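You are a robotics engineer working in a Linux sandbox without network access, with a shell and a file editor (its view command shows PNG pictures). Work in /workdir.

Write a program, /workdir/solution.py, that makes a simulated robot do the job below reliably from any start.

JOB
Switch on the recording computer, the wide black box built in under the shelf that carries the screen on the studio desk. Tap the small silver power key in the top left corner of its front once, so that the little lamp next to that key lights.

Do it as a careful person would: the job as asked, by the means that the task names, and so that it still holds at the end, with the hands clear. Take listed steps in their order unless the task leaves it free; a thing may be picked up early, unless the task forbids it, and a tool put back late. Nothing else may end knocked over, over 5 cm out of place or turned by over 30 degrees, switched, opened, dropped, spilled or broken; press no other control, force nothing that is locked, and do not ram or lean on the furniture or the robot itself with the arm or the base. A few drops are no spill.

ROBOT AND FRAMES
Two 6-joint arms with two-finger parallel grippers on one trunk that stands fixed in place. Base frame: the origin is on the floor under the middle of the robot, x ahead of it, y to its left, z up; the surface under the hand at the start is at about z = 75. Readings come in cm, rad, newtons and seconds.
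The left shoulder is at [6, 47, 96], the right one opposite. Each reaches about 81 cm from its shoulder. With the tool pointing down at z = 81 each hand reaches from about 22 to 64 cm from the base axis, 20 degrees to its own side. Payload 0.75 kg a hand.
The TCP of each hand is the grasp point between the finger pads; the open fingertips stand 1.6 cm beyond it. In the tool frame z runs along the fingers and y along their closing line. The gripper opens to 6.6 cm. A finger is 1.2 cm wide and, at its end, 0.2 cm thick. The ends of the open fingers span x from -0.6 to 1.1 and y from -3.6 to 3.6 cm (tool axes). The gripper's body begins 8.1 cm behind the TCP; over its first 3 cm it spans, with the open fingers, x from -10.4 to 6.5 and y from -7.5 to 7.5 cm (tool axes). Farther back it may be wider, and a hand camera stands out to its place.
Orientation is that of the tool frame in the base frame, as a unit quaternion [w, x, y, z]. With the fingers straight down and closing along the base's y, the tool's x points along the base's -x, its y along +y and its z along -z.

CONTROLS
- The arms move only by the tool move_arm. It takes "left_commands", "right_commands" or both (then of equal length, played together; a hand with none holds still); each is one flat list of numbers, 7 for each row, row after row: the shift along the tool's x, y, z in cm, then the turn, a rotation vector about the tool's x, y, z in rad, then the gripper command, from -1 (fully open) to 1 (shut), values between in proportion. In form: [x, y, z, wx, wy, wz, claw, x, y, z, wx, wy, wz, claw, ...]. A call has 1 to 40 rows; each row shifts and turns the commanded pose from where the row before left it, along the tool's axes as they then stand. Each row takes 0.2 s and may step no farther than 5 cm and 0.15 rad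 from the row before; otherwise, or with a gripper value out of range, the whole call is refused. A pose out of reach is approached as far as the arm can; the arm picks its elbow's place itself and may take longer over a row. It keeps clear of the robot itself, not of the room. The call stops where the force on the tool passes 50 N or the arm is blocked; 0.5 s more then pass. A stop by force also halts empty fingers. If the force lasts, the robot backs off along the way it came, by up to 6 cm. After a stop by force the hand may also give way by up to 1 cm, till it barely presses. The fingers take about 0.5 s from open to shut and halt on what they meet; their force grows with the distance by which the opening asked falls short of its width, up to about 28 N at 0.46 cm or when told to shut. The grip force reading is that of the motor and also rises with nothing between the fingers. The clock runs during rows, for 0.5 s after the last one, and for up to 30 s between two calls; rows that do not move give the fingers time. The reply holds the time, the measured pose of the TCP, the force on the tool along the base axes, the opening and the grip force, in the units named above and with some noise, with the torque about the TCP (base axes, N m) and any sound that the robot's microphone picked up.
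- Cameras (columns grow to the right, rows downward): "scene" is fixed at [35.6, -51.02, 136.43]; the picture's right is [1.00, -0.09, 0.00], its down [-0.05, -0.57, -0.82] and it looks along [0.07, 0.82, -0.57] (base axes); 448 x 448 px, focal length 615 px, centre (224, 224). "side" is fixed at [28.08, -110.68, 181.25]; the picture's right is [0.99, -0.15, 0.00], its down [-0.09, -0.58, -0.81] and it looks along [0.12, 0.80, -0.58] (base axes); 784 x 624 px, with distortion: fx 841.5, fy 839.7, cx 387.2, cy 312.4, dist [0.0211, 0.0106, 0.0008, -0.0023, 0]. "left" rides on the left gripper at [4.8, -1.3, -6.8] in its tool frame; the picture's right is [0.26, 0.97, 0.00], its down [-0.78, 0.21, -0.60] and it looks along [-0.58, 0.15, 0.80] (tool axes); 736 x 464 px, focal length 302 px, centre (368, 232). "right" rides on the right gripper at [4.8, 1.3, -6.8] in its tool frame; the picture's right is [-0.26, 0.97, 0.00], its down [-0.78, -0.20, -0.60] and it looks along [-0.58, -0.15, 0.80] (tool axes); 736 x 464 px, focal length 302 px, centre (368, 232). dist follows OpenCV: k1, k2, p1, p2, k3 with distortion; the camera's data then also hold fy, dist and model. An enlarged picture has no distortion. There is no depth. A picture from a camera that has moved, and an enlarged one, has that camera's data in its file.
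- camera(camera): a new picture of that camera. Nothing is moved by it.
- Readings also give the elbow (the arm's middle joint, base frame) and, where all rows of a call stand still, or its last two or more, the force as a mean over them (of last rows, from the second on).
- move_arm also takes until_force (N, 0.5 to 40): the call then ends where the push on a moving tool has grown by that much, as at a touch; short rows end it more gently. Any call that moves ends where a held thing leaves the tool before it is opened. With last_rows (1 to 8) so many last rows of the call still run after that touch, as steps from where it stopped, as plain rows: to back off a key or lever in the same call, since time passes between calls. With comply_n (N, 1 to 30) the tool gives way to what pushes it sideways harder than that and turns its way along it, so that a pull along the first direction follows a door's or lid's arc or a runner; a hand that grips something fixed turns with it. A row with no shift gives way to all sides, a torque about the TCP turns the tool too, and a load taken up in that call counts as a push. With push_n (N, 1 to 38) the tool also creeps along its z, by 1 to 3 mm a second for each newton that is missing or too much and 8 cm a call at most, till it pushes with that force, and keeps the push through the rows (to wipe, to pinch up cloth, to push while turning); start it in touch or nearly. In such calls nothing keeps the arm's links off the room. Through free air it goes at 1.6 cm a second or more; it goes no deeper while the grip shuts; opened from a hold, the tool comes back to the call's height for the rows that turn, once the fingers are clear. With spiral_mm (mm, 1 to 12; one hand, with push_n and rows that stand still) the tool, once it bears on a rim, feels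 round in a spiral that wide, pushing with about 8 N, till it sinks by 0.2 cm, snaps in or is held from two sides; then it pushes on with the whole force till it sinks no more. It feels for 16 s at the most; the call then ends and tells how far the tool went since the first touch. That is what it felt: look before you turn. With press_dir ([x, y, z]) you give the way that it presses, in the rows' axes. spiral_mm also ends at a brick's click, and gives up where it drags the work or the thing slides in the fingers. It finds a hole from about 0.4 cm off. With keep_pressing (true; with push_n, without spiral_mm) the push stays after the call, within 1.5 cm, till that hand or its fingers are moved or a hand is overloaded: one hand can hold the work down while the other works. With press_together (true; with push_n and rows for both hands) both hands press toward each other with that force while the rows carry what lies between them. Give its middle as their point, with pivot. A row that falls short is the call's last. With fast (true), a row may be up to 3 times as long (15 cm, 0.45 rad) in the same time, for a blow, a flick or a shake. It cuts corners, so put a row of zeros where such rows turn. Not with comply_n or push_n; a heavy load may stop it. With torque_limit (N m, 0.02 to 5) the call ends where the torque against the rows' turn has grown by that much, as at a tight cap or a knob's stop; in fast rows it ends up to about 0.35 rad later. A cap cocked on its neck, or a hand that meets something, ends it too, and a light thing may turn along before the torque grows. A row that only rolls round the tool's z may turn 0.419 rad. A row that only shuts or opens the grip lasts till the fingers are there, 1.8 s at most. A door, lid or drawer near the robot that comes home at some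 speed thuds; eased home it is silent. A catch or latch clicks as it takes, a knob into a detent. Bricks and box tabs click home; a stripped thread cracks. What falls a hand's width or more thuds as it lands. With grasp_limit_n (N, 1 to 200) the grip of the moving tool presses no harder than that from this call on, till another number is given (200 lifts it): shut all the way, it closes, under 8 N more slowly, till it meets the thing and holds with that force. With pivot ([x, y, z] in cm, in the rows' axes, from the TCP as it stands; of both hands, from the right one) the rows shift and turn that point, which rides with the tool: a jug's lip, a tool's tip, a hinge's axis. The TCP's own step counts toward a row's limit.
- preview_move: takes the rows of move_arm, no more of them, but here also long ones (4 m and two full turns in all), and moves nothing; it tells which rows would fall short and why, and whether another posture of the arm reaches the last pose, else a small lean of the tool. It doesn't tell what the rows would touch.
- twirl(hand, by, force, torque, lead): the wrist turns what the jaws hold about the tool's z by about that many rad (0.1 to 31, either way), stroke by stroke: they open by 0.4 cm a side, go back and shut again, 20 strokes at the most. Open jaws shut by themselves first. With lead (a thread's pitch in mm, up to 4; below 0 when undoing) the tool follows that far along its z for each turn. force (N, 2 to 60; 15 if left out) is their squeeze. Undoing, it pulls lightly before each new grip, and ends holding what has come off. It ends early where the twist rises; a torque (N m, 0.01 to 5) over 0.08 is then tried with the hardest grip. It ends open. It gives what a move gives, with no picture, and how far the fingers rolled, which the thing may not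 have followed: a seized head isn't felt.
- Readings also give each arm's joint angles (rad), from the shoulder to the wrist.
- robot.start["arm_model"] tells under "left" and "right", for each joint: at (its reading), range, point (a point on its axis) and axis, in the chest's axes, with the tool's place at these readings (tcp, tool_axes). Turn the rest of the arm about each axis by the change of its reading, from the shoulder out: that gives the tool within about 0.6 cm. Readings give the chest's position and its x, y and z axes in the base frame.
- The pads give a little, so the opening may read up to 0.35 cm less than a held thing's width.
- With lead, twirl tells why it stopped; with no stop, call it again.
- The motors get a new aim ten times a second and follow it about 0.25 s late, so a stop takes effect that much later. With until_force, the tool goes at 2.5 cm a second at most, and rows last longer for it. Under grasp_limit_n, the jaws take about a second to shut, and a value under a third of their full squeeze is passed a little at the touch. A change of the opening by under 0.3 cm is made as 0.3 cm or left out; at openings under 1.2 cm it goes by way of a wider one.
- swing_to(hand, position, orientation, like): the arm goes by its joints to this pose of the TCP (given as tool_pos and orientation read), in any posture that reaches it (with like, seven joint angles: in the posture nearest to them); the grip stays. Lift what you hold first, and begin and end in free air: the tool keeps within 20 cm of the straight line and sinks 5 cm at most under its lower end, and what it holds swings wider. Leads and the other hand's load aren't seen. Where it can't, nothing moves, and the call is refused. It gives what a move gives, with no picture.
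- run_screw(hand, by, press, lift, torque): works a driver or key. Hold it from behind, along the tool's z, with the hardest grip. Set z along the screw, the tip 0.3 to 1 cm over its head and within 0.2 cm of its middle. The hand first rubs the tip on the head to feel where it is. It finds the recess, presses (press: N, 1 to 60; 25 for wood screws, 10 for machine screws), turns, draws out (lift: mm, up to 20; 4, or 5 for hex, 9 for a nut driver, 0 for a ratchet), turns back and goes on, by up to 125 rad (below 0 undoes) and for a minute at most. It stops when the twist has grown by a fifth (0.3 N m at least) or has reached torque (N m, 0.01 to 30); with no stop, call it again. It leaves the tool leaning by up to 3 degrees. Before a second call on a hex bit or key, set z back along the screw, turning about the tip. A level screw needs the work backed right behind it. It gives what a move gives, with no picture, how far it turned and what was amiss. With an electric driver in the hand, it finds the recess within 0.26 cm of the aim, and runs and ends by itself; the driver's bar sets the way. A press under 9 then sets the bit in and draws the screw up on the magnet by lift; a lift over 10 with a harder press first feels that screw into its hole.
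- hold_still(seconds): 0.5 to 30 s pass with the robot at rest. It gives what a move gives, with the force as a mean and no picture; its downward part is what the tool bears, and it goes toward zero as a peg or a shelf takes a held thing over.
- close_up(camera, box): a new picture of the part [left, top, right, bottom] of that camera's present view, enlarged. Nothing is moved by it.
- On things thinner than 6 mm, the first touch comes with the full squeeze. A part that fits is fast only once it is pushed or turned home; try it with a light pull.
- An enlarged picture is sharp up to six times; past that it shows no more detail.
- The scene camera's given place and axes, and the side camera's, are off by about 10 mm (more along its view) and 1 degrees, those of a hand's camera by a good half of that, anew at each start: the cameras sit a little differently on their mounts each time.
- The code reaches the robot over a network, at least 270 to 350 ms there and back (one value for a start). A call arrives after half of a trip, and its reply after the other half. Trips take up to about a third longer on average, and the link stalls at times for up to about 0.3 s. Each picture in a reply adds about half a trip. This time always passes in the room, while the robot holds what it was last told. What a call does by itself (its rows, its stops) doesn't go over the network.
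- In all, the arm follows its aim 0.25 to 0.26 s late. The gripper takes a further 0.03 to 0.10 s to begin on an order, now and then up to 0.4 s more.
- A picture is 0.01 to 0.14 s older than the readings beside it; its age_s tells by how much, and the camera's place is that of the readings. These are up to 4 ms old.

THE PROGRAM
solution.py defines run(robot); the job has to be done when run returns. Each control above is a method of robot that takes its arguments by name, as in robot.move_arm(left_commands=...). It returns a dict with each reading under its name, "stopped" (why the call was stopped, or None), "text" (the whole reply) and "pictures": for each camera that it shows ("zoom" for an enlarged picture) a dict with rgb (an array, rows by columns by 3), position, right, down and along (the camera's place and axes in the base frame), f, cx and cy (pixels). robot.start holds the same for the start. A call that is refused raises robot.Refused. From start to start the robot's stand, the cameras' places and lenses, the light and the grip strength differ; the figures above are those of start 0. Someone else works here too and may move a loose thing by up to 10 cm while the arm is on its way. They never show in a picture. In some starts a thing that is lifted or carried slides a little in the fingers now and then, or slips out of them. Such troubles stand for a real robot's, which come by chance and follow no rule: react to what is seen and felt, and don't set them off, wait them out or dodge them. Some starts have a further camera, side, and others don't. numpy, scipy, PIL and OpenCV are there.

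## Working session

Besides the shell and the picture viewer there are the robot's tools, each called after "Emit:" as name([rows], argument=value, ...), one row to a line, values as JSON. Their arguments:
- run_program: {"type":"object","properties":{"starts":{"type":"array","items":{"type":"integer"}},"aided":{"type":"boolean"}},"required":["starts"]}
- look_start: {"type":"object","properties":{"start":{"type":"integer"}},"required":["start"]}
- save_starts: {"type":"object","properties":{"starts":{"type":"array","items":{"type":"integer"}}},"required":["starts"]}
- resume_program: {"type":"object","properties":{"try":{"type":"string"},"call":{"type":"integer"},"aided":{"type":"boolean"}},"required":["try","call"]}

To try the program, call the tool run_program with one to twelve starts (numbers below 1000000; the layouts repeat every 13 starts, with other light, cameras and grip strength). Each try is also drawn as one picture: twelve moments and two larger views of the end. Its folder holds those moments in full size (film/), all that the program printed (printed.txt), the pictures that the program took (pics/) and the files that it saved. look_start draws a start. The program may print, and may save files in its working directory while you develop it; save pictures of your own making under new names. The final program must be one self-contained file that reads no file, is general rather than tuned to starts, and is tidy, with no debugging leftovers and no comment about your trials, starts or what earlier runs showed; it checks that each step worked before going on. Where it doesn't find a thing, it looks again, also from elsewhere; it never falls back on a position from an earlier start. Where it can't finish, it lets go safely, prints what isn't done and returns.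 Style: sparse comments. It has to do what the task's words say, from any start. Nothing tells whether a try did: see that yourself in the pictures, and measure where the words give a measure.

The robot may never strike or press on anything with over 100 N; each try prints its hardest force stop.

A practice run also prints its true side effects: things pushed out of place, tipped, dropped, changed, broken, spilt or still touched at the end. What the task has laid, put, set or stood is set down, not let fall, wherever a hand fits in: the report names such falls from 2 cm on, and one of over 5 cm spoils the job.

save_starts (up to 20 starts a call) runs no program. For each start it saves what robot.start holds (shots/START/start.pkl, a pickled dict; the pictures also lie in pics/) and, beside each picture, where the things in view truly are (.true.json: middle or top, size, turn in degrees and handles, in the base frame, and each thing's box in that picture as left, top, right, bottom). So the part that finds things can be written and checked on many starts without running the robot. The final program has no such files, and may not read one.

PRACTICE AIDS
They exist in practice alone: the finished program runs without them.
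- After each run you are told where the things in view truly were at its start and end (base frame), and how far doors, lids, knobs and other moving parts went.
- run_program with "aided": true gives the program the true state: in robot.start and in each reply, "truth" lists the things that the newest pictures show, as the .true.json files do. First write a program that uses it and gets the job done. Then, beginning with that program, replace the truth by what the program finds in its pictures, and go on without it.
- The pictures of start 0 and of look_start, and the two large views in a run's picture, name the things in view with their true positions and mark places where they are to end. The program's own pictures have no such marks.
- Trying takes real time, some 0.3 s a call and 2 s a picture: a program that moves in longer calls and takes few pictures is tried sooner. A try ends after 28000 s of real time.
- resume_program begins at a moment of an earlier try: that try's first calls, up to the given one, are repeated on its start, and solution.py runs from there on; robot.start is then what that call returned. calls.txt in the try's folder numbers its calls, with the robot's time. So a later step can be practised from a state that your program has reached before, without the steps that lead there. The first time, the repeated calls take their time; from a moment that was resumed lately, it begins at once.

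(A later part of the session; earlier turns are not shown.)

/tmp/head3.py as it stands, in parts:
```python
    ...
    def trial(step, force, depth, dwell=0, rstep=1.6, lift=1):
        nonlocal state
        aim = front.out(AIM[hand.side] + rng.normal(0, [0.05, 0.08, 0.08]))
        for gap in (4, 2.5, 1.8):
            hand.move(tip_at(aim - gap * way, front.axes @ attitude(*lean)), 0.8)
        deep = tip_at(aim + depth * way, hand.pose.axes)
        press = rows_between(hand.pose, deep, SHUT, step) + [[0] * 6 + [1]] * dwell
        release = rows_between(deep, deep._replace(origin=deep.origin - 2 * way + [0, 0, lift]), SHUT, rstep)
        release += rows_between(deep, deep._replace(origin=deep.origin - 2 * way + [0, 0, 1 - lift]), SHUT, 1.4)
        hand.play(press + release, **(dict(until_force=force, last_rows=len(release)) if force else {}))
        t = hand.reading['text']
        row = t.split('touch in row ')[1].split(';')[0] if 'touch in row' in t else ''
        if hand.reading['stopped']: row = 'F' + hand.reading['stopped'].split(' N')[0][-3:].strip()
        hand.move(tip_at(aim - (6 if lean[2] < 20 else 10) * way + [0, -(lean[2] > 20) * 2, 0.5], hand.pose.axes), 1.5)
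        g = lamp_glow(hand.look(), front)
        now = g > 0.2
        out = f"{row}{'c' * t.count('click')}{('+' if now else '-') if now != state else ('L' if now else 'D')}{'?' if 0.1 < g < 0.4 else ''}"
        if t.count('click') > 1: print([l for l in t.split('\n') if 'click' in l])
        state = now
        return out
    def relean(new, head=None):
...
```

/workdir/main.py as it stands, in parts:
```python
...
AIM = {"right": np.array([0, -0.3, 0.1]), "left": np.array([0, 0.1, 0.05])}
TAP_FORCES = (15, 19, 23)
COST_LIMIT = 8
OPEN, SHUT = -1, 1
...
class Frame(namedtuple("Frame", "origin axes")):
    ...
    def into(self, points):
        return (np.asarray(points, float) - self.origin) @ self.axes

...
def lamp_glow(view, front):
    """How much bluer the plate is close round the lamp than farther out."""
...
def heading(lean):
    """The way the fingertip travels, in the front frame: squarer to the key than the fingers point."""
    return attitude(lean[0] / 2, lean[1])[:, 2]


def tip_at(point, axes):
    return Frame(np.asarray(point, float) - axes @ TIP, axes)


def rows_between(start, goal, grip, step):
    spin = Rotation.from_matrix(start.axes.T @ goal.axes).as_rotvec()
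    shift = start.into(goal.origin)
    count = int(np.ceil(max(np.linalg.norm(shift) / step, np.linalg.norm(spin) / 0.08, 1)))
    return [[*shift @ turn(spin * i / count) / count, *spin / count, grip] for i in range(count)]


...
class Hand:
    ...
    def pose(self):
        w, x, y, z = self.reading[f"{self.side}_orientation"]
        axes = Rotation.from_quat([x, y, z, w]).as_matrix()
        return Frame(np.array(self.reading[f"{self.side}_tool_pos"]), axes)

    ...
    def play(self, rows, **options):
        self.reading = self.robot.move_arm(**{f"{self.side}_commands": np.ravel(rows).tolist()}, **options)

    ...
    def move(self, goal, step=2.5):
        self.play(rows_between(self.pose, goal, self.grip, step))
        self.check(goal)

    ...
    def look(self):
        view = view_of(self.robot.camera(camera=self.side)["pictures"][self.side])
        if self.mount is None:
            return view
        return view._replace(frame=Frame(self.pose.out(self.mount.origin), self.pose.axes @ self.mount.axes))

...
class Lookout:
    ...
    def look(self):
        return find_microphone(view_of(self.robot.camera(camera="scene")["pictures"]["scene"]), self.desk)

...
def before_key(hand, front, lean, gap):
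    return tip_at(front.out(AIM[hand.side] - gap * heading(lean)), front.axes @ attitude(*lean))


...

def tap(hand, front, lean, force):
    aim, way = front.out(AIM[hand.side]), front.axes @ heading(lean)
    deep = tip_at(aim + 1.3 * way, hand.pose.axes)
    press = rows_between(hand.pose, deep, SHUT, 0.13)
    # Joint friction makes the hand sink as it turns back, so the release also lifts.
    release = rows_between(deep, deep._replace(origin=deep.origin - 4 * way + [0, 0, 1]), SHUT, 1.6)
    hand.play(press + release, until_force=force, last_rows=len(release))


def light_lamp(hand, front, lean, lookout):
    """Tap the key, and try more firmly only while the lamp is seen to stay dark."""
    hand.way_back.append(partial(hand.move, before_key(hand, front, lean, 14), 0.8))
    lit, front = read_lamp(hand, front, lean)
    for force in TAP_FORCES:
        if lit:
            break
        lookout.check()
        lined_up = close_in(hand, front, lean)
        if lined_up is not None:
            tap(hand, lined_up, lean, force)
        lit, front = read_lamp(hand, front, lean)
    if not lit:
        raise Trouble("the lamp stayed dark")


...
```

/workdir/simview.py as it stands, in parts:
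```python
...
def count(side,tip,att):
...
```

Emit:
resume_program(try="013_start217", call=26)

```text
start 217: the program ran to its end; ended at 663 s after 361 calls; force stops 0; side effects: none; picture: runs/031_start217/film.png
truly, at the start (base frame, cm): recording computer power button middle [59.5, 6.1, 84.1], slid to -0.0 (shut 0.0, open 0.3); desk microphone middle [50.2, 13.8, 88.5], turned -1.0 degrees; escape key middle [27.5, -28.5, 76.0], slid to -0.0 (shut 0.0, open 0.3); recording computer gain knob middle [58.5, -9.9, 79.8], turned to -0.0 degrees (shut 0.0, open 270.0); recording computer monitor knob middle [58.3, -17.4, 79.8], turned to 135.0 degrees (shut 0.0, open 270.0); recording computer phantom power switch middle [58.0, -1.9, 79.1], turned to -0.0 degrees (shut 0.0, open 50.0); trackball middle [45.0, -32.6, 76.7], turned -21.0 degrees; recording computer phones knob middle [58.2, -24.9, 79.8], turned to 135.0 degrees (shut 0.0, open 270.0); microphone lead middle [54.7, 1.9, 75.0]; space bar middle [27.7, -39.5, 76.0], slid to -0.0 (shut 0.0, open 0.3); wide screen middle [72.5, -26.7, 112.1], turned -91.0 degrees; computer keyboard middle [32.7, -47.4, 75.5], turned -89.0 degrees
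truly, at the end (base frame, cm): recording computer power button middle [59.5, 6.1, 84.1], slid to -0.0 (shut 0.0, open 0.3); desk microphone middle [50.2, 13.8, 88.5], turned -1.0 degrees; recording computer phantom power switch middle [58.0, -1.9, 79.1], turned to -0.0 degrees (shut 0.0, open 50.0); microphone lead middle [54.7, 1.9, 75.0]; recording computer gain knob middle [58.5, -9.9, 79.8], turned to -0.0 degrees (shut 0.0, open 270.0); escape key middle [27.5, -28.5, 76.0], slid to -0.0 (shut 0.0, open 0.3); recording computer monitor knob middle [58.3, -17.4, 79.8], turned to 135.0 degrees (shut 0.0, open 270.0); space bar middle [27.7, -39.5, 76.0], slid to -0.0 (shut 0.0, open 0.3); trackball middle [45.0, -32.6, 76.7], turned -21.0 degrees; computer keyboard middle [32.7, -47.4, 75.5], turned -89.0 degrees; recording computer phones knob middle [58.2, -24.9, 79.8], turned to 135.0 degrees (shut 0.0, open 270.0); enter key middle [27.9, -52.5, 76.0], slid to -0.0 (shut 0.0, open 0.3); desk mat middle [36.6, -55.2, 74.7], turned 0.0 degrees; headphone amplifier left knob middle [60.1, -53.9, 77.8], turned to 0.0 degrees (shut 0.0, open 270.0); wide screen middle [72.5, -26.7, 112.1], turned -91.0 degrees
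truly, parts that move: recording computer power button slides from 0 (shut) to 3 (open) mm: -0 at the start, -0 to -0 on the way, -0 at the end; escape key slides from 0 (shut) to 3 (open) mm: -0 at the start, -0 to -0 on the way, -0 at the end; recording computer gain knob turns from 0 (shut) to 270 (open) degrees: -0 at the start, -0 to -0 on the way, -0 at the end; recording computer monitor knob turns from 0 (shut) to 270 (open) degrees: 135 at the start, 135 to 135 on the way, 135 at the end; recording computer phantom power switch turns from 0 (shut) to 50 (open) degrees: -0 at the start, -0 to -0 on the way, -0 at the end; recording computer phones knob turns from 0 (shut) to 270 (open) degrees: 135 at the start, 135 to 135 on the way, 135 at the end; space bar slides from 0 (shut) to 3 (open) mm: -0 at the start, -0 to -0 on the way, -0 at the end; enter key slides from 0 (shut) to 3 (open) mm: -0 at the start, -0 to -0 on the way, -0 at the end
left (8, 10, 60) [-1.85 -0.1   0.37]
1 1.1 0 c+ - c+ c- c+ c- c+ c- c+ c-
1 1.1 -0.4 c+ c- c+ cL cL c- c+ c- c+ c-
1 0.7 0 c+ - c+ c- c+ c- c+ c- c+ c-
2 1.1 0 c+ c- c+ c- c+ c- c+ c- c+ c-
2 1.1 -0.4 c+ c- c+ c- c+ c- c+ c- c+ c-
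2 0.7 0 c+ c- c+ c- c+ c- c+ c- c+ c-
```

```bash
cd /workdir && python - <<'E'
s=open('main.py').read()
old=s[s.index('def tap('):s.index('def light_lamp')]
new='''def tap(hand, front, lean, depth):
    """One brisk stroke, a short rest and a straight release, so that the key is worked just once."""
    aim, way = front.out(AIM[hand.side]), front.axes @ heading(lean)
    # Joint friction makes the hand sink as it turns back, so it lifts once it is off the key.
    deep, free, clear = (tip_at(aim + along * way + [0, 0, lift], hand.pose.axes)
                         for along, lift in ((depth, 0), (depth - 2, 0), (depth - 4, 1)))
    hand.play(rows_between(hand.pose, deep, SHUT, 1.4) + 2 * rows_between(deep, deep, SHUT, 1)
              + rows_between(deep, free, SHUT, 0.7) + rows_between(free, clear, SHUT, 1.4))


'''
s=s.replace(old,new)
s=s.replace('TAP_FORCES = (15, 19, 23)','TAP_DEPTHS = (0.35, 0.55, 0.75)').replace('for force in TAP_FORCES','for depth in TAP_DEPTHS').replace('tap(hand, lined_up, lean, force)','tap(hand, lined_up, lean, depth)')
s=s.replace('and try more firmly only','and try a little deeper only')
open('main.py','w').write(s)
E
cp main.py main_v5.py
cat > /tmp/b.py <<'E'
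    state = False
    base = AIM[side].copy()
    hand.move(before_key(hand, front, lean, 7), 0.8)
    def trial(dy, dz, depth):
        nonlocal state
        AIM[side] = base + [0, dy, dz]
        for gap in (4, 2.5, 1.8):
            hand.move(before_key(hand, front, lean, gap), 0.8)
        tap(hand, front, lean, depth)
        t, stop, z = hand.reading['text'], hand.reading['stopped'], front.into(hand.tip)
        hand.move(tip_at(aim - (6 if lean[2] < 20 else 10) * way + [0, -(lean[2] > 20) * 2, 0.5], hand.pose.axes), 1.5)
        now = lamp_glow(hand.look(), front) > 0.2
        out = f"{'F' if stop else ''}{'c' * t.count('click')}{('+' if now else '-') if now != state else ('L' if now else 'D')}"
        state, trial.z = now, z
        return out
    print('depth', *[f'{d:.2f}:{trial(0, 0, d)}' for d in np.arange(-0.15, 0.6, 0.1)], trial.z)
    print('rep', *[trial(0, 0, 0.35) for _ in range(8)])
    print('y', *[f'{d:.1f}:{trial(d, 0, 0.35)}' for d in np.arange(-0.8, 0.9, 0.2)])
    print('z', *[f'{d:.1f}:{trial(0, d, 0.35)}' for d in np.arange(-0.8, 0.9, 0.2)])
E
python mkexp3.py /tmp/b.py > /dev/null
```

```text
(no output)
```

Emit:
resume_program(try="013_start207", call=26)

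```text
start 207: the program ran to its end; ended at 337 s after 205 calls; force stops 0; side effects: none; picture: runs/032_start207/film.png
truly, at the start (base frame, cm): recording computer power button middle [59.7, -5.9, 83.8], slid to -0.0 (shut 0.0, open 0.3); desk microphone middle [51.2, 2.6, 88.3], turned -6.0 degrees; recording computer gain knob middle [57.3, -21.7, 79.6], turned to 0.0 degrees (shut 0.0, open 270.0); recording computer monitor knob middle [56.4, -29.2, 79.6], turned to 135.0 degrees (shut 0.0, open 270.0); recording computer phantom power switch middle [57.6, -13.7, 78.9], turned to -0.0 degrees (shut 0.0, open 50.0); recording computer phones knob middle [55.6, -36.6, 79.6], turned to 135.0 degrees (shut 0.0, open 270.0); escape key middle [24.7, -37.3, 75.8], slid to -0.0 (shut 0.0, open 0.3); microphone lead middle [54.6, -9.6, 74.8]; trackball middle [41.7, -43.1, 76.5], turned -26.0 degrees; wide screen middle [69.7, -39.7, 111.8], turned -96.0 degrees; space bar middle [23.9, -48.3, 75.8], slid to -0.0 (shut 0.0, open 0.3)
truly, at the end (base frame, cm): recording computer power button middle [59.7, -5.9, 83.8], slid to -0.0 (shut 0.0, open 0.3); desk microphone middle [51.2, 2.6, 88.3], turned -6.0 degrees; recording computer phantom power switch middle [57.6, -13.7, 78.9], turned to -0.0 degrees (shut 0.0, open 50.0); microphone lead middle [54.6, -9.6, 74.8]; recording computer gain knob middle [57.3, -21.7, 79.6], turned to 0.0 degrees (shut 0.0, open 270.0); recording computer monitor knob middle [56.4, -29.2, 79.6], turned to 135.0 degrees (shut 0.0, open 270.0); recording computer phones knob middle [55.6, -36.6, 79.6], turned to 135.0 degrees (shut 0.0, open 270.0); trackball middle [41.7, -43.1, 76.5], turned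 -26.0 degrees
truly, parts that move: recording computer power button slides from 0 (shut) to 3 (open) mm: -0 at the start, -0 to -0 on the way, -0 at the end; recording computer gain knob turns from 0 (shut) to 270 (open) degrees: 0 at the start, 0 to 0 on the way, 0 at the end; recording computer monitor knob turns from 0 (shut) to 270 (open) degrees: 135 at the start, 135 to 135 on the way, 135 at the end; recording computer phantom power switch turns from 0 (shut) to 50 (open) degrees: -0 at the start, -0 to -0 on the way, -0 at the end; recording computer phones knob turns from 0 (shut) to 270 (open) degrees: 135 at the start, 135 to 135 on the way, 135 at the end; escape key slides from 0 (shut) to 3 (open) mm: -0 at the start, -0 to -0 on the way, -0 at the end; space bar slides from 0 (shut) to 3 (open) mm: -0 at the start, -0 to -0 on the way, -0 at the end
right (16, 10, 0) [-1.76 -0.55  0.32]
depth -0.15:D -0.05:D 0.05:+ 0.15:- 0.25:c+ 0.35:c- 0.45:c+ 0.55:c- [-3.15 -1.27 -0.98]
rep c+ c- c+ c- c+ c- c+ c-
y -0.8:D -0.6:c+ -0.4:c- -0.2:c+ -0.0:c- 0.2:c+ 0.4:c- 0.6:c+ 0.8:c-
z -0.8:c+ -0.6:c- -0.4:c+ -0.2:c- -0.0:c+ 0.2:c- 0.4:c+ 0.6:c- 0.8:c+
```

Emit:
resume_program(try="013_start208", call=26)

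```text
start 208: the program ran to its end; ended at 362 s after 205 calls; force stops 3, the hardest at 81 N; side effects: none; picture: runs/033_start208/film.png
truly, at the start (base frame, cm): recording computer power button middle [60.9, 3.0, 84.5], slid to -0.0 (shut 0.0, open 0.3); desk microphone middle [51.1, 10.0, 88.9], turned 3.0 degrees; escape key middle [31.5, -33.8, 76.4], slid to -0.0 (shut 0.0, open 0.3); recording computer gain knob middle [61.1, -13.0, 80.2], turned to -0.0 degrees (shut 0.0, open 270.0); recording computer phantom power switch middle [60.0, -5.1, 79.5], turned to -0.0 degrees (shut 0.0, open 50.0); microphone lead middle [56.5, -1.5, 75.4]; recording computer monitor knob middle [61.5, -20.5, 80.2], turned to 135.0 degrees (shut 0.0, open 270.0); trackball middle [49.3, -36.7, 77.1], turned -17.0 degrees; recording computer phones knob middle [61.8, -28.0, 80.2], turned to 135.0 degrees (shut 0.0, open 270.0); space bar middle [32.5, -44.7, 76.4], slid to -0.0 (shut 0.0, open 0.3)
truly, at the end (base frame, cm): recording computer power button middle [60.9, 3.0, 84.5], slid to -0.0 (shut 0.0, open 0.3); desk microphone middle [51.1, 10.0, 88.9], turned 3.0 degrees; recording computer phantom power switch middle [60.0, -5.1, 79.5], turned to -0.0 degrees (shut 0.0, open 50.0); microphone lead middle [56.5, -1.5, 75.4]; recording computer gain knob middle [61.1, -13.0, 80.2], turned to -0.0 degrees (shut 0.0, open 270.0); recording computer monitor knob middle [61.5, -20.5, 80.2], turned to 135.0 degrees (shut 0.0, open 270.0); recording computer phones knob middle [61.8, -28.0, 80.2], turned to 135.0 degrees (shut 0.0, open 270.0); trackball middle [49.3, -36.7, 77.1], turned -17.0 degrees
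truly, parts that move: recording computer power button slides from 0 (shut) to 3 (open) mm: -0 at the start, -0 to 3 on the way, -0 at the end; escape key slides from 0 (shut) to 3 (open) mm: -0 at the start, -0 to -0 on the way, -0 at the end; recording computer gain knob turns from 0 (shut) to 270 (open) degrees: -0 at the start, -0 to -0 on the way, -0 at the end; recording computer phantom power switch turns from 0 (shut) to 50 (open) degrees: -0 at the start, -0 to -0 on the way, -0 at the end; recording computer monitor knob turns from 0 (shut) to 270 (open) degrees: 135 at the start, 135 to 135 on the way, 135 at the end; recording computer phones knob turns from 0 (shut) to 270 (open) degrees: 135 at the start, 135 to 135 on the way, 135 at the end; space bar slides from 0 (shut) to 3 (open) mm: -0 at the start, -0 to -0 on the way, -0 at the end
right (18, 15, 15) [-1.7  -0.49  0.54]
depth -0.15:D -0.05:D 0.05:+ 0.15:- 0.25:c+ 0.35:c- 0.45:c+ 0.55:Fc- [-0.26  0.61 -0.09]
rep c+ FcL cL c- c+ c- c+ c-
y -0.8:Fc+ -0.6:c- -0.4:c+ -0.2:c- -0.0:c+ 0.2:c- 0.4:c+ 0.6:c- 0.8:c+
z -0.8:c- -0.6:c+ -0.4:c- -0.2:c+ -0.0:c- 0.2:c+ 0.4:c- 0.6:c+ 0.8:c-
```

Emit:
resume_program(try="013_start212", call=26)

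```text
start 212: the program ran to its end; ended at 398 s after 205 calls; force stops 0; side effects: none; picture: runs/034_start212/film.png
truly, at the start (base frame, cm): recording computer power button middle [63.5, 4.5, 84.8], slid to -0.0 (shut 0.0, open 0.3); desk microphone middle [54.6, 12.6, 89.2], turned -4.0 degrees; escape key middle [30.0, -28.6, 76.7], slid to -0.0 (shut 0.0, open 0.3); recording computer gain knob middle [61.8, -11.4, 80.5], turned to 0.0 degrees (shut 0.0, open 270.0); recording computer phantom power switch middle [61.7, -3.4, 79.8], turned to -0.0 degrees (shut 0.0, open 50.0); microphone lead middle [58.6, 0.5, 75.7]; recording computer monitor knob middle [61.3, -18.9, 80.5], turned to 135.0 degrees (shut 0.0, open 270.0); trackball middle [47.3, -33.5, 77.4], turned -24.0 degrees; recording computer phones knob middle [60.8, -26.4, 80.5], turned to 135.0 degrees (shut 0.0, open 270.0); space bar middle [29.7, -39.6, 76.7], slid to -0.0 (shut 0.0, open 0.3)
truly, at the end (base frame, cm): recording computer power button middle [63.5, 4.5, 84.8], slid to -0.0 (shut 0.0, open 0.3); desk microphone middle [54.7, 12.6, 89.2], turned -3.0 degrees; microphone lead middle [58.6, 0.6, 75.7]; recording computer phantom power switch middle [61.7, -3.4, 79.8], turned to -0.0 degrees (shut 0.0, open 50.0); recording computer gain knob middle [61.8, -11.4, 80.5], turned to 0.0 degrees (shut 0.0, open 270.0); escape key middle [30.0, -28.6, 76.7], slid to -0.0 (shut 0.0, open 0.3); space bar middle [29.7, -39.6, 76.7], slid to -0.0 (shut 0.0, open 0.3); recording computer monitor knob middle [61.3, -18.9, 80.5], turned to 135.0 degrees (shut 0.0, open 270.0); trackball middle [47.3, -33.5, 77.4], turned -24.0 degrees; computer keyboard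 middle [34.4, -47.7, 76.2], turned -92.0 degrees; enter key middle [29.3, -52.6, 76.7], slid to -0.0 (shut 0.0, open 0.3); recording computer phones knob middle [60.8, -26.4, 80.5], turned to 135.0 degrees (shut 0.0, open 270.0); desk mat middle [37.9, -55.7, 75.4], turned -2.0 degrees; headphone amplifier left knob middle [61.4, -55.5, 78.5], turned to 0.0 degrees (shut 0.0, open 270.0)
truly, parts that move: recording computer power button slides from 0 (shut) to 3 (open) mm: -0 at the start, -0 to -0 on the way, -0 at the end; escape key slides from 0 (shut) to 3 (open) mm: -0 at the start, -0 to -0 on the way, -0 at the end; recording computer gain knob turns from 0 (shut) to 270 (open) degrees: 0 at the start, 0 to 0 on the way, 0 at the end; recording computer phantom power switch turns from 0 (shut) to 50 (open) degrees: -0 at the start, -0 to -0 on the way, -0 at the end; recording computer monitor knob turns from 0 (shut) to 270 (open) degrees: 135 at the start, 135 to 135 on the way, 135 at the end; recording computer phones knob turns from 0 (shut) to 270 (open) degrees: 135 at the start, 135 to 135 on the way, 135 at the end; space bar slides from 0 (shut) to 3 (open) mm: -0 at the start, -0 to -0 on the way, -0 at the end; headphone amplifier left knob turns from 0 (shut) to 270 (open) degrees: 0 at the start, 0 to 0 on the way, 0 at the end
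left (0, 10, 60) [-1.77  0.12  0.31]
depth -0.15:D -0.05:D 0.05:+ 0.15:c- 0.25:c+ 0.35:c- 0.45:c+ 0.55:c- [-3.38  0.42 -1.23]
rep c+ c- c+ c- c+ c- c+ c-
y -0.8:c+ -0.6:c- -0.4:c+ -0.2:c- -0.0:c+ 0.2:c- 0.4:c+ 0.6:c- 0.8:c+
z -0.8:c- -0.6:c+ -0.4:c- -0.2:c+ -0.0:c- 0.2:c+ 0.4:c- 0.6:c+ 0.8:c-
```

Emit:
resume_program(try="013_start108", call=28)

```text
start 108: the program ran to its end; ended at 393 s after 205 calls; force stops 0; side effects: none; picture: runs/035_start108/film.png
truly, at the start (base frame, cm): recording computer power button middle [63.5, 4.5, 84.8], slid to -0.0 (shut 0.0, open 0.3); desk microphone middle [54.6, 12.6, 89.2], turned -4.0 degrees; escape key middle [30.0, -28.6, 76.7], slid to -0.0 (shut 0.0, open 0.3); microphone lead middle [58.6, 0.5, 75.7]; trackball middle [47.3, -33.5, 77.4], turned -24.0 degrees; recording computer phantom power switch middle [61.7, -3.4, 79.8], turned to -0.0 degrees (shut 0.0, open 50.0); recording computer gain knob middle [61.8, -11.5, 80.5], turned to 0.0 degrees (shut 0.0, open 270.0); recording computer monitor knob middle [61.3, -18.9, 80.5], turned to 135.0 degrees (shut 0.0, open 270.0); space bar middle [29.7, -39.6, 76.7], slid to -0.0 (shut 0.0, open 0.3); recording computer phones knob middle [60.8, -26.4, 80.5], turned to 135.0 degrees (shut 0.0, open 270.0)
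truly, at the end (base frame, cm): recording computer power button middle [63.5, 4.5, 84.8], slid to -0.0 (shut 0.0, open 0.3); desk microphone middle [54.6, 12.6, 89.2], turned -4.0 degrees; microphone lead middle [58.6, 0.5, 75.7]; recording computer phantom power switch middle [61.7, -3.4, 79.8], turned to -0.0 degrees (shut 0.0, open 50.0); recording computer gain knob middle [61.8, -11.5, 80.5], turned to 0.0 degrees (shut 0.0, open 270.0); escape key middle [30.0, -28.6, 76.7], slid to -0.0 (shut 0.0, open 0.3); space bar middle [29.7, -39.6, 76.7], slid to -0.0 (shut 0.0, open 0.3); recording computer monitor knob middle [61.3, -18.9, 80.5], turned to 135.0 degrees (shut 0.0, open 270.0); trackball middle [47.3, -33.5, 77.4], turned -24.0 degrees; computer keyboard middle [34.3, -47.7, 76.2], turned -92.0 degrees; enter key middle [29.3, -52.6, 76.7], slid to -0.0 (shut 0.0, open 0.3); recording computer phones knob middle [60.8, -26.4, 80.5], turned to 135.0 degrees (shut 0.0, open 270.0); desk mat middle [37.9, -55.7, 75.4], turned -2.0 degrees
truly, parts that move: recording computer power button slides from 0 (shut) to 3 (open) mm: -0 at the start, -0 to -0 on the way, -0 at the end; escape key slides from 0 (shut) to 3 (open) mm: -0 at the start, -0 to -0 on the way, -0 at the end; recording computer phantom power switch turns from 0 (shut) to 50 (open) degrees: -0 at the start, -0 to -0 on the way, -0 at the end; recording computer gain knob turns from 0 (shut) to 270 (open) degrees: 0 at the start, 0 to 0 on the way, 0 at the end; recording computer monitor knob turns from 0 (shut) to 270 (open) degrees: 135 at the start, 135 to 135 on the way, 135 at the end; space bar slides from 0 (shut) to 3 (open) mm: -0 at the start, -0 to -0 on the way, -0 at the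 end; recording computer phones knob turns from 0 (shut) to 270 (open) degrees: 135 at the start, 135 to 135 on the way, 135 at the end; enter key slides from 0 (shut) to 3 (open) mm: -0 at the start, -0 to -0 on the way, -0 at the end
left (2, 10, 60) [-1.7   0.14  0.37]
depth -0.15:D -0.05:D 0.05:+ 0.15:c- 0.25:c+ 0.35:c- 0.45:c+ 0.55:c- [-3.35  0.4  -1.19]
rep c+ c- c+ c- c+ c- c+ c-
y -0.8:c+ -0.6:c- -0.4:c+ -0.2:c- -0.0:c+ 0.2:c- 0.4:c+ 0.6:c- 0.8:c+
z -0.8:c- -0.6:c+ -0.4:c- -0.2:c+ -0.0:c- 0.2:c+ 0.4:c- 0.6:c+ 0.8:c-
```

```bash
cd /workdir && cat /tmp/head3.py > /tmp/b.py; cat >> /tmp/b.py <<'E'
    hand.move(before_key(hand, front, lean, 7), 0.8)
    for n in (2, 3, 4, 5):
        print(n, *[trial(2.1 / (n - 0.5), 0, 0.32, 2, 0.7, 0) for d in range(20)])
E
python mkexp3.py /tmp/b.py > /dev/null; grep -c . runs/033_start208/calls.txt; grep -i -E "stop|force" runs/033_start208/calls.txt | head
```

```text
231
```

Emit:
resume_program(try="013_start208", call=26)

```text
start 208: the program ran to its end; ended at 815 s after 481 calls; force stops 8, the hardest at 64 N; side effects: none; picture: runs/036_start208/film.png
truly, at the start (base frame, cm): recording computer power button middle [60.9, 3.0, 84.5], slid to -0.0 (shut 0.0, open 0.3); desk microphone middle [51.1, 10.0, 88.9], turned 3.0 degrees; escape key middle [31.5, -33.8, 76.4], slid to -0.0 (shut 0.0, open 0.3); recording computer gain knob middle [61.1, -13.0, 80.2], turned to -0.0 degrees (shut 0.0, open 270.0); recording computer phantom power switch middle [60.0, -5.1, 79.5], turned to -0.0 degrees (shut 0.0, open 50.0); microphone lead middle [56.5, -1.5, 75.4]; recording computer monitor knob middle [61.5, -20.5, 80.2], turned to 135.0 degrees (shut 0.0, open 270.0); trackball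 middle [49.3, -36.7, 77.1], turned -17.0 degrees; recording computer phones knob middle [61.8, -28.0, 80.2], turned to 135.0 degrees (shut 0.0, open 270.0); space bar middle [32.5, -44.7, 76.4], slid to -0.0 (shut 0.0, open 0.3)
truly, at the end (base frame, cm): recording computer power button middle [60.9, 3.0, 84.5], slid to -0.0 (shut 0.0, open 0.3); desk microphone middle [51.1, 10.0, 88.9], turned 3.0 degrees; recording computer phantom power switch middle [60.0, -5.1, 79.5], turned to -0.0 degrees (shut 0.0, open 50.0); microphone lead middle [56.5, -1.5, 75.4]; recording computer gain knob middle [61.1, -13.0, 80.2], turned to -0.0 degrees (shut 0.0, open 270.0); recording computer monitor knob middle [61.5, -20.5, 80.2], turned to 135.0 degrees (shut 0.0, open 270.0); recording computer phones knob middle [61.8, -28.0, 80.2], turned to 135.0 degrees (shut 0.0, open 270.0); trackball middle [49.3, -36.7, 77.1], turned -17.0 degrees; escape key middle [31.5, -33.8, 76.4], slid to -0.0 (shut 0.0, open 0.3)
truly, parts that move: recording computer power button slides from 0 (shut) to 3 (open) mm: -0 at the start, -0 to 3 on the way, -0 at the end; escape key slides from 0 (shut) to 3 (open) mm: -0 at the start, -0 to -0 on the way, -0 at the end; recording computer gain knob turns from 0 (shut) to 270 (open) degrees: -0 at the start, -0 to -0 on the way, -0 at the end; recording computer phantom power switch turns from 0 (shut) to 50 (open) degrees: -0 at the start, -0 to -0 on the way, -0 at the end; recording computer monitor knob turns from 0 (shut) to 270 (open) degrees: 135 at the start, 135 to 135 on the way, 135 at the end; recording computer phones knob turns from 0 (shut) to 270 (open) degrees: 135 at the start, 135 to 135 on the way, 135 at the end; space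 bar slides from 0 (shut) to 3 (open) mm: -0 at the start, -0 to -0 on the way, -0 at the end
right (18, 15, 15) [-1.7  -0.49  0.54]
2 c+ c- c+ c- c+ c- c+ c- c+ c- c+ c- c+ c- c+ c- c+ c- c+ c-
3 c+ c- c+ c- c+ c- c+ c- c+ c- c+ c- c+? c- c+ c- c+ c- c+ F50c-
4 c+ c- c+ F50c- c+ c- c+ c- c+ c- c+ c- c+ c- F64cD cD c+ c- c+ c-
5 c+ F50c- c+ F50c-? F50cD cD c+ c- c+ F50c- c+ c- c+ F50c- c+ c- cD c+ cL cL
```

Emit:
resume_program(try="013_start207", call=26)

```text
start 207: the program ran to its end; ended at 759 s after 481 calls; force stops 0; side effects: none; picture: runs/037_start207/film.png
truly, at the start (base frame, cm): recording computer power button middle [59.7, -5.9, 83.8], slid to -0.0 (shut 0.0, open 0.3); desk microphone middle [51.2, 2.6, 88.3], turned -6.0 degrees; recording computer gain knob middle [57.3, -21.7, 79.6], turned to 0.0 degrees (shut 0.0, open 270.0); recording computer monitor knob middle [56.4, -29.2, 79.6], turned to 135.0 degrees (shut 0.0, open 270.0); recording computer phantom power switch middle [57.6, -13.7, 78.9], turned to -0.0 degrees (shut 0.0, open 50.0); recording computer phones knob middle [55.6, -36.6, 79.6], turned to 135.0 degrees (shut 0.0, open 270.0); escape key middle [24.7, -37.3, 75.8], slid to -0.0 (shut 0.0, open 0.3); microphone lead middle [54.6, -9.6, 74.8]; trackball middle [41.7, -43.1, 76.5], turned -26.0 degrees; wide screen middle [69.7, -39.7, 111.8], turned -96.0 degrees; space bar middle [23.9, -48.3, 75.8], slid to -0.0 (shut 0.0, open 0.3)
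truly, at the end (base frame, cm): recording computer power button middle [59.7, -5.9, 83.8], slid to -0.0 (shut 0.0, open 0.3); desk microphone middle [51.2, 2.6, 88.3], turned -6.0 degrees; recording computer phantom power switch middle [57.6, -13.7, 78.9], turned to -0.0 degrees (shut 0.0, open 50.0); microphone lead middle [54.6, -9.6, 74.8]; recording computer gain knob middle [57.3, -21.7, 79.6], turned to 0.0 degrees (shut 0.0, open 270.0); recording computer monitor knob middle [56.4, -29.2, 79.6], turned to 135.0 degrees (shut 0.0, open 270.0); recording computer phones knob middle [55.6, -36.6, 79.6], turned to 135.0 degrees (shut 0.0, open 270.0); trackball middle [41.7, -43.1, 76.5], turned -26.0 degrees
truly, parts that move: recording computer power button slides from 0 (shut) to 3 (open) mm: -0 at the start, -0 to -0 on the way, -0 at the end; recording computer gain knob turns from 0 (shut) to 270 (open) degrees: 0 at the start, 0 to 0 on the way, 0 at the end; recording computer monitor knob turns from 0 (shut) to 270 (open) degrees: 135 at the start, 135 to 135 on the way, 135 at the end; recording computer phantom power switch turns from 0 (shut) to 50 (open) degrees: -0 at the start, -0 to -0 on the way, -0 at the end; recording computer phones knob turns from 0 (shut) to 270 (open) degrees: 135 at the start, 135 to 135 on the way, 135 at the end; escape key slides from 0 (shut) to 3 (open) mm: -0 at the start, -0 to -0 on the way, -0 at the end; space bar slides from 0 (shut) to 3 (open) mm: -0 at the start, -0 to -0 on the way, -0 at the end
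right (16, 10, 0) [-1.76 -0.55  0.32]
2 c+ c- c+ c- c+ c- c+ c- c+ c- c+ c- c+ c- c+ c- c+ c- c+ c-
3 c+ c- c+ c- c+ c- c+ cL cL cL c- c+ c- c+ c- c+ c- c+ c- c+
4 c- c+ c- c+ c- c+ c- c+ c- c+ c- c+ c- c+ c- c+ c- c+ c- c+
['heard: click, click']
5 c- c+ cc- c+ c- c+ c- c+ c- c+ c- c+ c- c+ c- c+ c- cD c+ c-
```

Emit:
resume_program(try="013_start211", call=26)

```text
start 211: the program ran to its end; ended at 909 s after 481 calls; force stops 7, the hardest at 50 N; side effects: none; picture: runs/038_start211/film.png
truly, at the start (base frame, cm): recording computer power button middle [62.7, 8.1, 84.0], slid to -0.0 (shut 0.0, open 0.3); desk microphone middle [52.9, 15.0, 88.4], turned 3.0 degrees; escape key middle [33.5, -28.8, 75.9], slid to -0.0 (shut 0.0, open 0.3); microphone lead middle [58.3, 3.6, 74.9]; trackball middle [51.3, -31.6, 76.6], turned -17.0 degrees; recording computer gain knob middle [62.9, -8.0, 79.7], turned to 0.0 degrees (shut 0.0, open 270.0); space bar middle [34.5, -39.8, 75.9], slid to -0.0 (shut 0.0, open 0.3); recording computer monitor knob middle [63.4, -15.4, 79.7], turned to 135.0 degrees (shut 0.0, open 270.0); recording computer phantom power switch middle [61.9, 0.0, 79.0], turned to -0.0 degrees (shut 0.0, open 50.0); recording computer phones knob middle [63.8, -22.9, 79.7], turned to 135.0 degrees (shut 0.0, open 270.0); far studio speaker middle [87.4, 37.5, 107.7], turned -87.0 degrees
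truly, at the end (base frame, cm): recording computer power button middle [62.7, 8.1, 84.0], slid to -0.0 (shut 0.0, open 0.3); desk microphone middle [52.9, 15.0, 88.4], turned 3.0 degrees; microphone lead middle [58.3, 3.6, 74.9]; recording computer phantom power switch middle [61.9, 0.0, 79.0], turned to -0.0 degrees (shut 0.0, open 50.0); recording computer gain knob middle [62.9, -8.0, 79.7], turned to 0.0 degrees (shut 0.0, open 270.0); escape key middle [33.5, -28.8, 75.9], slid to -0.0 (shut 0.0, open 0.3); space bar middle [34.5, -39.8, 75.9], slid to -0.0 (shut 0.0, open 0.3); trackball middle [51.3, -31.6, 76.6], turned -17.0 degrees; computer keyboard middle [40.1, -47.3, 75.4], turned -85.0 degrees; recording computer phones knob middle [63.8, -22.9, 79.7], turned to 135.0 degrees (shut 0.0, open 270.0); enter key middle [35.7, -52.7, 75.9], slid to -0.0 (shut 0.0, open 0.3); desk mat middle [44.6, -54.8, 74.6], turned 5.0 degrees
truly, parts that move: recording computer power button slides from 0 (shut) to 3 (open) mm: -0 at the start, -0 to 3 on the way, -0 at the end; escape key slides from 0 (shut) to 3 (open) mm: -0 at the start, -0 to -0 on the way, -0 at the end; recording computer gain knob turns from 0 (shut) to 270 (open) degrees: 0 at the start, 0 to 0 on the way, 0 at the end; space bar slides from 0 (shut) to 3 (open) mm: -0 at the start, -0 to -0 on the way, -0 at the end; recording computer monitor knob turns from 0 (shut) to 270 (open) degrees: 135 at the start, 135 to 135 on the way, 135 at the end; recording computer phantom power switch turns from 0 (shut) to 50 (open) degrees: -0 at the start, -0 to -0 on the way, -0 at the end; recording computer phones knob turns from 0 (shut) to 270 (open) degrees: 135 at the start, 135 to 135 on the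 way, 135 at the end; enter key slides from 0 (shut) to 3 (open) mm: -0 at the start, -0 to -0 on the way, -0 at the end
left (4, 10, 60) [-1.77  0.03  0.31]
2 c+ c- c+ c- c+ c- c+ c- c+ c- F50c+ c- c+ c- c+ c- c+ c- c+ c-
3 c+ c- c+ c- c+ c- c+ c- F50c+ c- c+ c- c+ c- c+ c- c+ c- c+ c-
4 c+ F50cL cL c- c+ c- c+ c- c+ F50cL cL c- c+ c- c+ c- c+ c- c+ c-
5 c+ F50cL cL c- F50c+ c- c+ c- c+ F50cL cL c- c+ c- c+ c- c+ c- c+ c-
```

```bash
cd /workdir && for d in runs/013_start* runs/011_start*; do echo $d $(grep -B1 -m1 TAP $d/log.txt | head -1 | cut -d' ' -f6- | cut -c1-130); done
python - <<'E'
s=open('/tmp/head3.py').read()
s=s.replace("row = 'F' + hand.reading['stopped'].split(' N')[0][-3:].strip()","row = 'F' + hand.reading['stopped'].split(' N')[0][-3:].strip(); print([l for l in t.split('\\n') if not l.startswith(('left', 'right', 'chest', 'clock'))], front.into(hand.tip), hand.reading[side + '_contact_force'])")
open('/tmp/head4.py','w').write(s)
E
cat /tmp/head4.py > /tmp/b.py; cat >> /tmp/b.py <<'E'
    hand.move(before_key(hand, front, lean, 7), 0.8)
    for n, d in ((5, -0.6), (5, -0.05), (5, 0.32), (8, 0.32)):
        print(n, d, *[trial((1.8 + d) / (n - 0.5), 0, d, 4, 0.7, 0) for _ in range(16)])
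E
python mkexp3.py /tmp/b.py > /dev/null
```

```text
runs/013_start108 left 41.8 tip [-1.7 0.12 0.37] F [-13.8, 15.0, 6.7] [ 0.87 1.03 0. 1.14 -1.86 0.83 1.16] None []
runs/013_start207 right 38.8 tip [-1.73 -0.53 0.33] F [-11.8, -12.2, 7.6] [ 0.87 0.91 0. 1.45 1.06 -0.86 -0.65] None []
runs/013_start208 right 40.8 tip [-1.72 -0.46 0.54] F [-14.0, -16.3, 7.4] [ 0.9 1.01 0. 1.13 1.11 -0.56 -0.61] None []
runs/013_start209 right 41.1 tip [-1.74 -0.62 0.45] F [-12.5, -12.5, 7.8] [ 0.86 0.87 0. 1.48 1.11 -0.86 -0.66] None []
runs/013_start211 left 40.9 tip [-1.79 0.03 0.33] F [-14.7, 15.3, 6.1] [ 0.89 1.06 0. 1.11 -1.76 0.99 1.04] None []
runs/013_start212 left 40.1 tip [-1.77 0.11 0.31] F [-14.1, 15.2, 7.1] [ 0.87 1.03 0. 1.14 -1.89 0.84 1.19] None []
runs/013_start213 left 38.9 tip [-1.73 -0.03 0.39] F [-11.4, 14.9, 7.1] [ 0.96 1.02 0. 1.19 -1.68 1.04 1.15] None []
runs/013_start214 right 39.1 tip [-1.7 -0.59 0.46] F [-15.8, -16.8, 7.4] [ 0.9 0.99 0. 1.21 0.96 -0.69 -0.75] None []
runs/013_start216 right 37.7 tip [-1.71 -0.56 0.51] F [-12.5, -13.4, 7.6] [ 0.89 0.9 0. 1.46 0.91 -0.84 -0.58] None []
runs/013_start217 left 39.8 tip [-1.82 -0.1 0.37] F [-11.7, 13.4, 6.6] [ 0.96 1. 0. 1.22 -1.71 1.01 1.09] None []
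runs/011_start108
runs/011_start121 left 40.6 tip [-1.81 0.19 0.44] F [-14.7, 15.3, 7.8] [ 0.87 1.02 0. 1.12 -1.79 0.82 1.1 ] None []
runs/011_start28 right 37.5 tip [-1.7 -0.52 0.47] F [-13.6, -2.3, 6.6] [ 0.18 0.6 0. 2.09 -0.03 -0.97 0.77] None []
runs/011_start39 right 40.1 tip [-1.66 -0.54 0.79] F [-14.0, -16.4, 6.6] [ 0.9 0.99 0. 1.07 1.43 -0.5 -0.13] None []
runs/011_start45 right 37.7 tip [-1.78 -0.53 0.58] F [-14.7, -17.2, 7.2] [ 0.91 0.98 0. 1.18 1.14 -0.64 -0.12] None []
runs/011_start46 left 40.4 tip [-1.73 -0.09 0.51] F [-13.5, 15.5, 6.6] [ 0.94 0.98 0. 1.18 -1.59 1.06 0.76] None []
runs/011_start49 right 41.5 tip [-1.68 -0.61 0.38] F [-11.6, -14.8, 8.4] [ 0.94 0.93 0. 1.34 1.06 -0.82 0.09] None []
runs/011_start95 left 41.8 tip [-1.73 0.11 0.43] F [-14.3, 15.4, 7.0] [ 0.88 1.05 0. 1.11 -1.84 0.86 1.14] None []
```

Emit:
resume_program(try="013_start208", call=26)

```text
start 208: the program ran to its end; ended at 710 s after 385 calls; force stops 6, the hardest at 67 N; side effects: none; picture: runs/039_start208/film.png
truly, at the start (base frame, cm): recording computer power button middle [60.9, 3.0, 84.5], slid to -0.0 (shut 0.0, open 0.3); desk microphone middle [51.1, 10.0, 88.9], turned 3.0 degrees; escape key middle [31.5, -33.8, 76.4], slid to -0.0 (shut 0.0, open 0.3); recording computer gain knob middle [61.1, -13.0, 80.2], turned to -0.0 degrees (shut 0.0, open 270.0); recording computer phantom power switch middle [60.0, -5.1, 79.5], turned to -0.0 degrees (shut 0.0, open 50.0); microphone lead middle [56.5, -1.5, 75.4]; recording computer monitor knob middle [61.5, -20.5, 80.2], turned to 135.0 degrees (shut 0.0, open 270.0); trackball middle [49.3, -36.7, 77.1], turned -17.0 degrees; recording computer phones knob middle [61.8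, -28.0, 80.2], turned to 135.0 degrees (shut 0.0, open 270.0); space bar middle [32.5, -44.7, 76.4], slid to -0.0 (shut 0.0, open 0.3)
truly, at the end (base frame, cm): recording computer power button middle [60.9, 3.0, 84.5], slid to -0.0 (shut 0.0, open 0.3); recording computer phantom power switch middle [60.0, -5.1, 79.5], turned to -0.0 degrees (shut 0.0, open 50.0); microphone lead middle [56.5, -1.5, 75.4]; desk microphone middle [51.1, 10.0, 88.9], turned 3.0 degrees; recording computer gain knob middle [61.1, -13.0, 80.2], turned to -0.0 degrees (shut 0.0, open 270.0); recording computer monitor knob middle [61.5, -20.5, 80.2], turned to 135.0 degrees (shut 0.0, open 270.0); recording computer phones knob middle [61.8, -28.0, 80.2], turned to 135.0 degrees (shut 0.0, open 270.0); trackball middle [49.3, -36.7, 77.1], turned -17.0 degrees; escape key middle [31.5, -33.8, 76.4], slid to -0.0 (shut 0.0, open 0.3)
truly, parts that move: recording computer power button slides from 0 (shut) to 3 (open) mm: -0 at the start, -0 to 3 on the way, -0 at the end; escape key slides from 0 (shut) to 3 (open) mm: -0 at the start, -0 to -0 on the way, -0 at the end; recording computer gain knob turns from 0 (shut) to 270 (open) degrees: -0 at the start, -0 to -0 on the way, -0 at the end; recording computer phantom power switch turns from 0 (shut) to 50 (open) degrees: -0 at the start, -0 to -0 on the way, -0 at the end; recording computer monitor knob turns from 0 (shut) to 270 (open) degrees: 135 at the start, 135 to 135 on the way, 135 at the end; recording computer phones knob turns from 0 (shut) to 270 (open) degrees: 135 at the start, 135 to 135 on the way, 135 at the end; space bar slides from 0 (shut) to 3 (open) mm: -0 at the start, -0 to -0 on the way, -0 at the end
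right (18, 15, 15) [-1.7  -0.49  0.54]
5 -0.6 D D D D D D D D D D D D D D D D
5 -0.05 c+ c- c+ c- + L L L L L L - + L L -
['heard: click', 'stops so far: 1, the hardest at 50 N', 'stopped in row 8 (right hand): the force on the tool passed its limit at 50 N (the readings are from after the stop); the commanded pose is now the measured one'] [-0.18  0.19  0.37] [-1.6, 0.0, 2.0]
['heard: click', 'stops so far: 2, the hardest at 50 N', 'stopped in row 8 (right hand): the force on the tool passed its limit at 50 N (the readings are from after the stop); the commanded pose is now the measured one'] [ 0.12 -0.03  0.39] [-5.7, -3.2, 2.5]
['heard: click', 'stops so far: 3, the hardest at 50 N', 'stopped in row 8 (right hand): the force on the tool passed its limit at 50 N (the readings are from after the stop); the commanded pose is now the measured one'] [-0.22  0.23  0.37] [-0.6, 2.5, -0.4]
5 0.32 c+ F50c- F50c+? c- c+ c- c+ F50cL? c- c+ c- c+ c- c+ c- c+
['heard: click', 'stops so far: 4, the hardest at 50 N', 'stopped in row 11 (right hand): the force on the tool passed its limit at 50 N (the readings are from after the stop); the commanded pose is now the measured one'] [ 0.09 -0.02  0.3 ] [-3.8, -1.5, 2.4]
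['heard: click', 'stops so far: 5, the hardest at 50 N', 'stopped in row 9 (right hand): the force on the tool passed its limit at 50 N (the readings are from after the stop); the commanded pose is now the measured one'] [0.03 0.14 0.06] [3.0, 6.6, -1.0]
['heard: click', 'stops so far: 6, the hardest at 67 N', 'stopped in row 10 (right hand): the force on the tool passed its limit at 67 N (the readings are from after the stop); the commanded pose is now the measured one'] [0.04 0.14 0.28] [1.2, 3.3, 0.2]
8 0.32 c- c+ c- c+ c- c+ F50c- c+ c- c+ c- c+ c- F50cD cD F67c+?
```

```bash
cd /workdir && cat /tmp/head3.py > /tmp/b.py; cat >> /tmp/b.py <<'E'
    hand.move(before_key(hand, front, lean, 7), 0.8)
    def series(tag):
        print(tag, *[trial(2.15 / 4.5, 0, 0.35, 6, 0.7, 0) for _ in range(14)])
    series('base')
    hand.play([[0] * 6 + [1]] * 3, grasp_limit_n=4); series(('limit', hand.reading[side + '_grasp_force']))
    globals()['SHUT'] = hand.grip = 0.9
    hand.play([[0] * 6 + [0.9]] * 3, grasp_limit_n=200); series(('ajar', hand.reading[side + '_width']))
    globals()['SHUT'] = hand.grip = 1
    y, p, r = lean
    for new, head in (((y, p, r), (y, p)), ((y, p, r), (0, p)), ((y, p, r), (y / 2, 0)), ((y, p - 7, r), None), ((y, p + 7, r), None)):
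        series(relean(new, head))
E
python mkexp3.py /tmp/b.py > /dev/null
```

```text
(no output)
```

Emit:
resume_program(try="013_start208", call=26)

```text
start 208: the program ran to its end; ended at 1263 s after 695 calls; force stops 13, the hardest at 56 N; side effects: none; picture: runs/040_start208/film.png
truly, at the start (base frame, cm): recording computer power button middle [60.9, 3.0, 84.5], slid to -0.0 (shut 0.0, open 0.3); desk microphone middle [51.1, 10.0, 88.9], turned 3.0 degrees; escape key middle [31.5, -33.8, 76.4], slid to -0.0 (shut 0.0, open 0.3); recording computer gain knob middle [61.1, -13.0, 80.2], turned to -0.0 degrees (shut 0.0, open 270.0); recording computer phantom power switch middle [60.0, -5.1, 79.5], turned to -0.0 degrees (shut 0.0, open 50.0); microphone lead middle [56.5, -1.5, 75.4]; recording computer monitor knob middle [61.5, -20.5, 80.2], turned to 135.0 degrees (shut 0.0, open 270.0); trackball middle [49.3, -36.7, 77.1], turned -17.0 degrees; recording computer phones knob middle [61.8, -28.0, 80.2], turned to 135.0 degrees (shut 0.0, open 270.0); space bar middle [32.5, -44.7, 76.4], slid to -0.0 (shut 0.0, open 0.3)
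truly, at the end (base frame, cm): recording computer power button middle [60.9, 3.0, 84.5], slid to -0.0 (shut 0.0, open 0.3); desk microphone middle [51.1, 10.0, 88.9], turned 3.0 degrees; recording computer phantom power switch middle [60.0, -5.1, 79.5], turned to -0.0 degrees (shut 0.0, open 50.0); microphone lead middle [56.5, -1.5, 75.4]; recording computer gain knob middle [61.1, -13.0, 80.2], turned to -0.0 degrees (shut 0.0, open 270.0); recording computer monitor knob middle [61.5, -20.5, 80.2], turned to 135.0 degrees (shut 0.0, open 270.0); recording computer phones knob middle [61.8, -28.0, 80.2], turned to 135.0 degrees (shut 0.0, open 270.0); trackball middle [49.3, -36.7, 77.1], turned -17.0 degrees; escape key middle [31.5, -33.8, 76.4], slid to -0.0 (shut 0.0, open 0.3); wide screen middle [76.3, -28.8, 112.5], turned -87.0 degrees
truly, parts that move: recording computer power button slides from 0 (shut) to 3 (open) mm: -0 at the start, -0 to 3 on the way, -0 at the end; escape key slides from 0 (shut) to 3 (open) mm: -0 at the start, -0 to -0 on the way, -0 at the end; recording computer gain knob turns from 0 (shut) to 270 (open) degrees: -0 at the start, -0 to -0 on the way, -0 at the end; recording computer phantom power switch turns from 0 (shut) to 50 (open) degrees: -0 at the start, -0 to -0 on the way, -0 at the end; recording computer monitor knob turns from 0 (shut) to 270 (open) degrees: 135 at the start, 135 to 135 on the way, 135 at the end; recording computer phones knob turns from 0 (shut) to 270 (open) degrees: 135 at the start, 135 to 135 on the way, 135 at the end; space bar slides from 0 (shut) to 3 (open) mm: -0 at the start, -0 to -0 on the way, -0 at the end
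right (18, 15, 15) [-1.7  -0.49  0.54]
base cD c+ F50c- c+ c- c+ c- c+ c- c+ c- c+ cL c-
('limit', 0.0) c+ c- c+ c- c+ c- c+ c- c+ c- c+ c- c+ c-
('ajar', 0.4) c+ c- F50cD cD c+ c- c+ c- c+ c- c+ c- c+ c-
((18, 15, 15), (18, 15), 6) c+ cL? c- c+ c- F56c+? c- c+ c- F50cD cD c+ c- c+
((18, 15, 15), (0, 15), 5) c- c+ c- c+ c- cD c+ c- c+ c- c+ F50c- c+ c-
((18, 15, 15), (9.0, 0), 6) c+? c- c+? c- cD cD c+ c-? c+? c- c+ c- c+? c-
((18, 8, 15), None, 6) F50c+? c- c+ cL c- c+ c- F50cD cD c+ c- c+ c- F56cD?
((18, 22, 15), None, 5) cD F50cD cD c+ F50c- F50cD F50cD? F50cD cD c+ c- c+ c- c+
```

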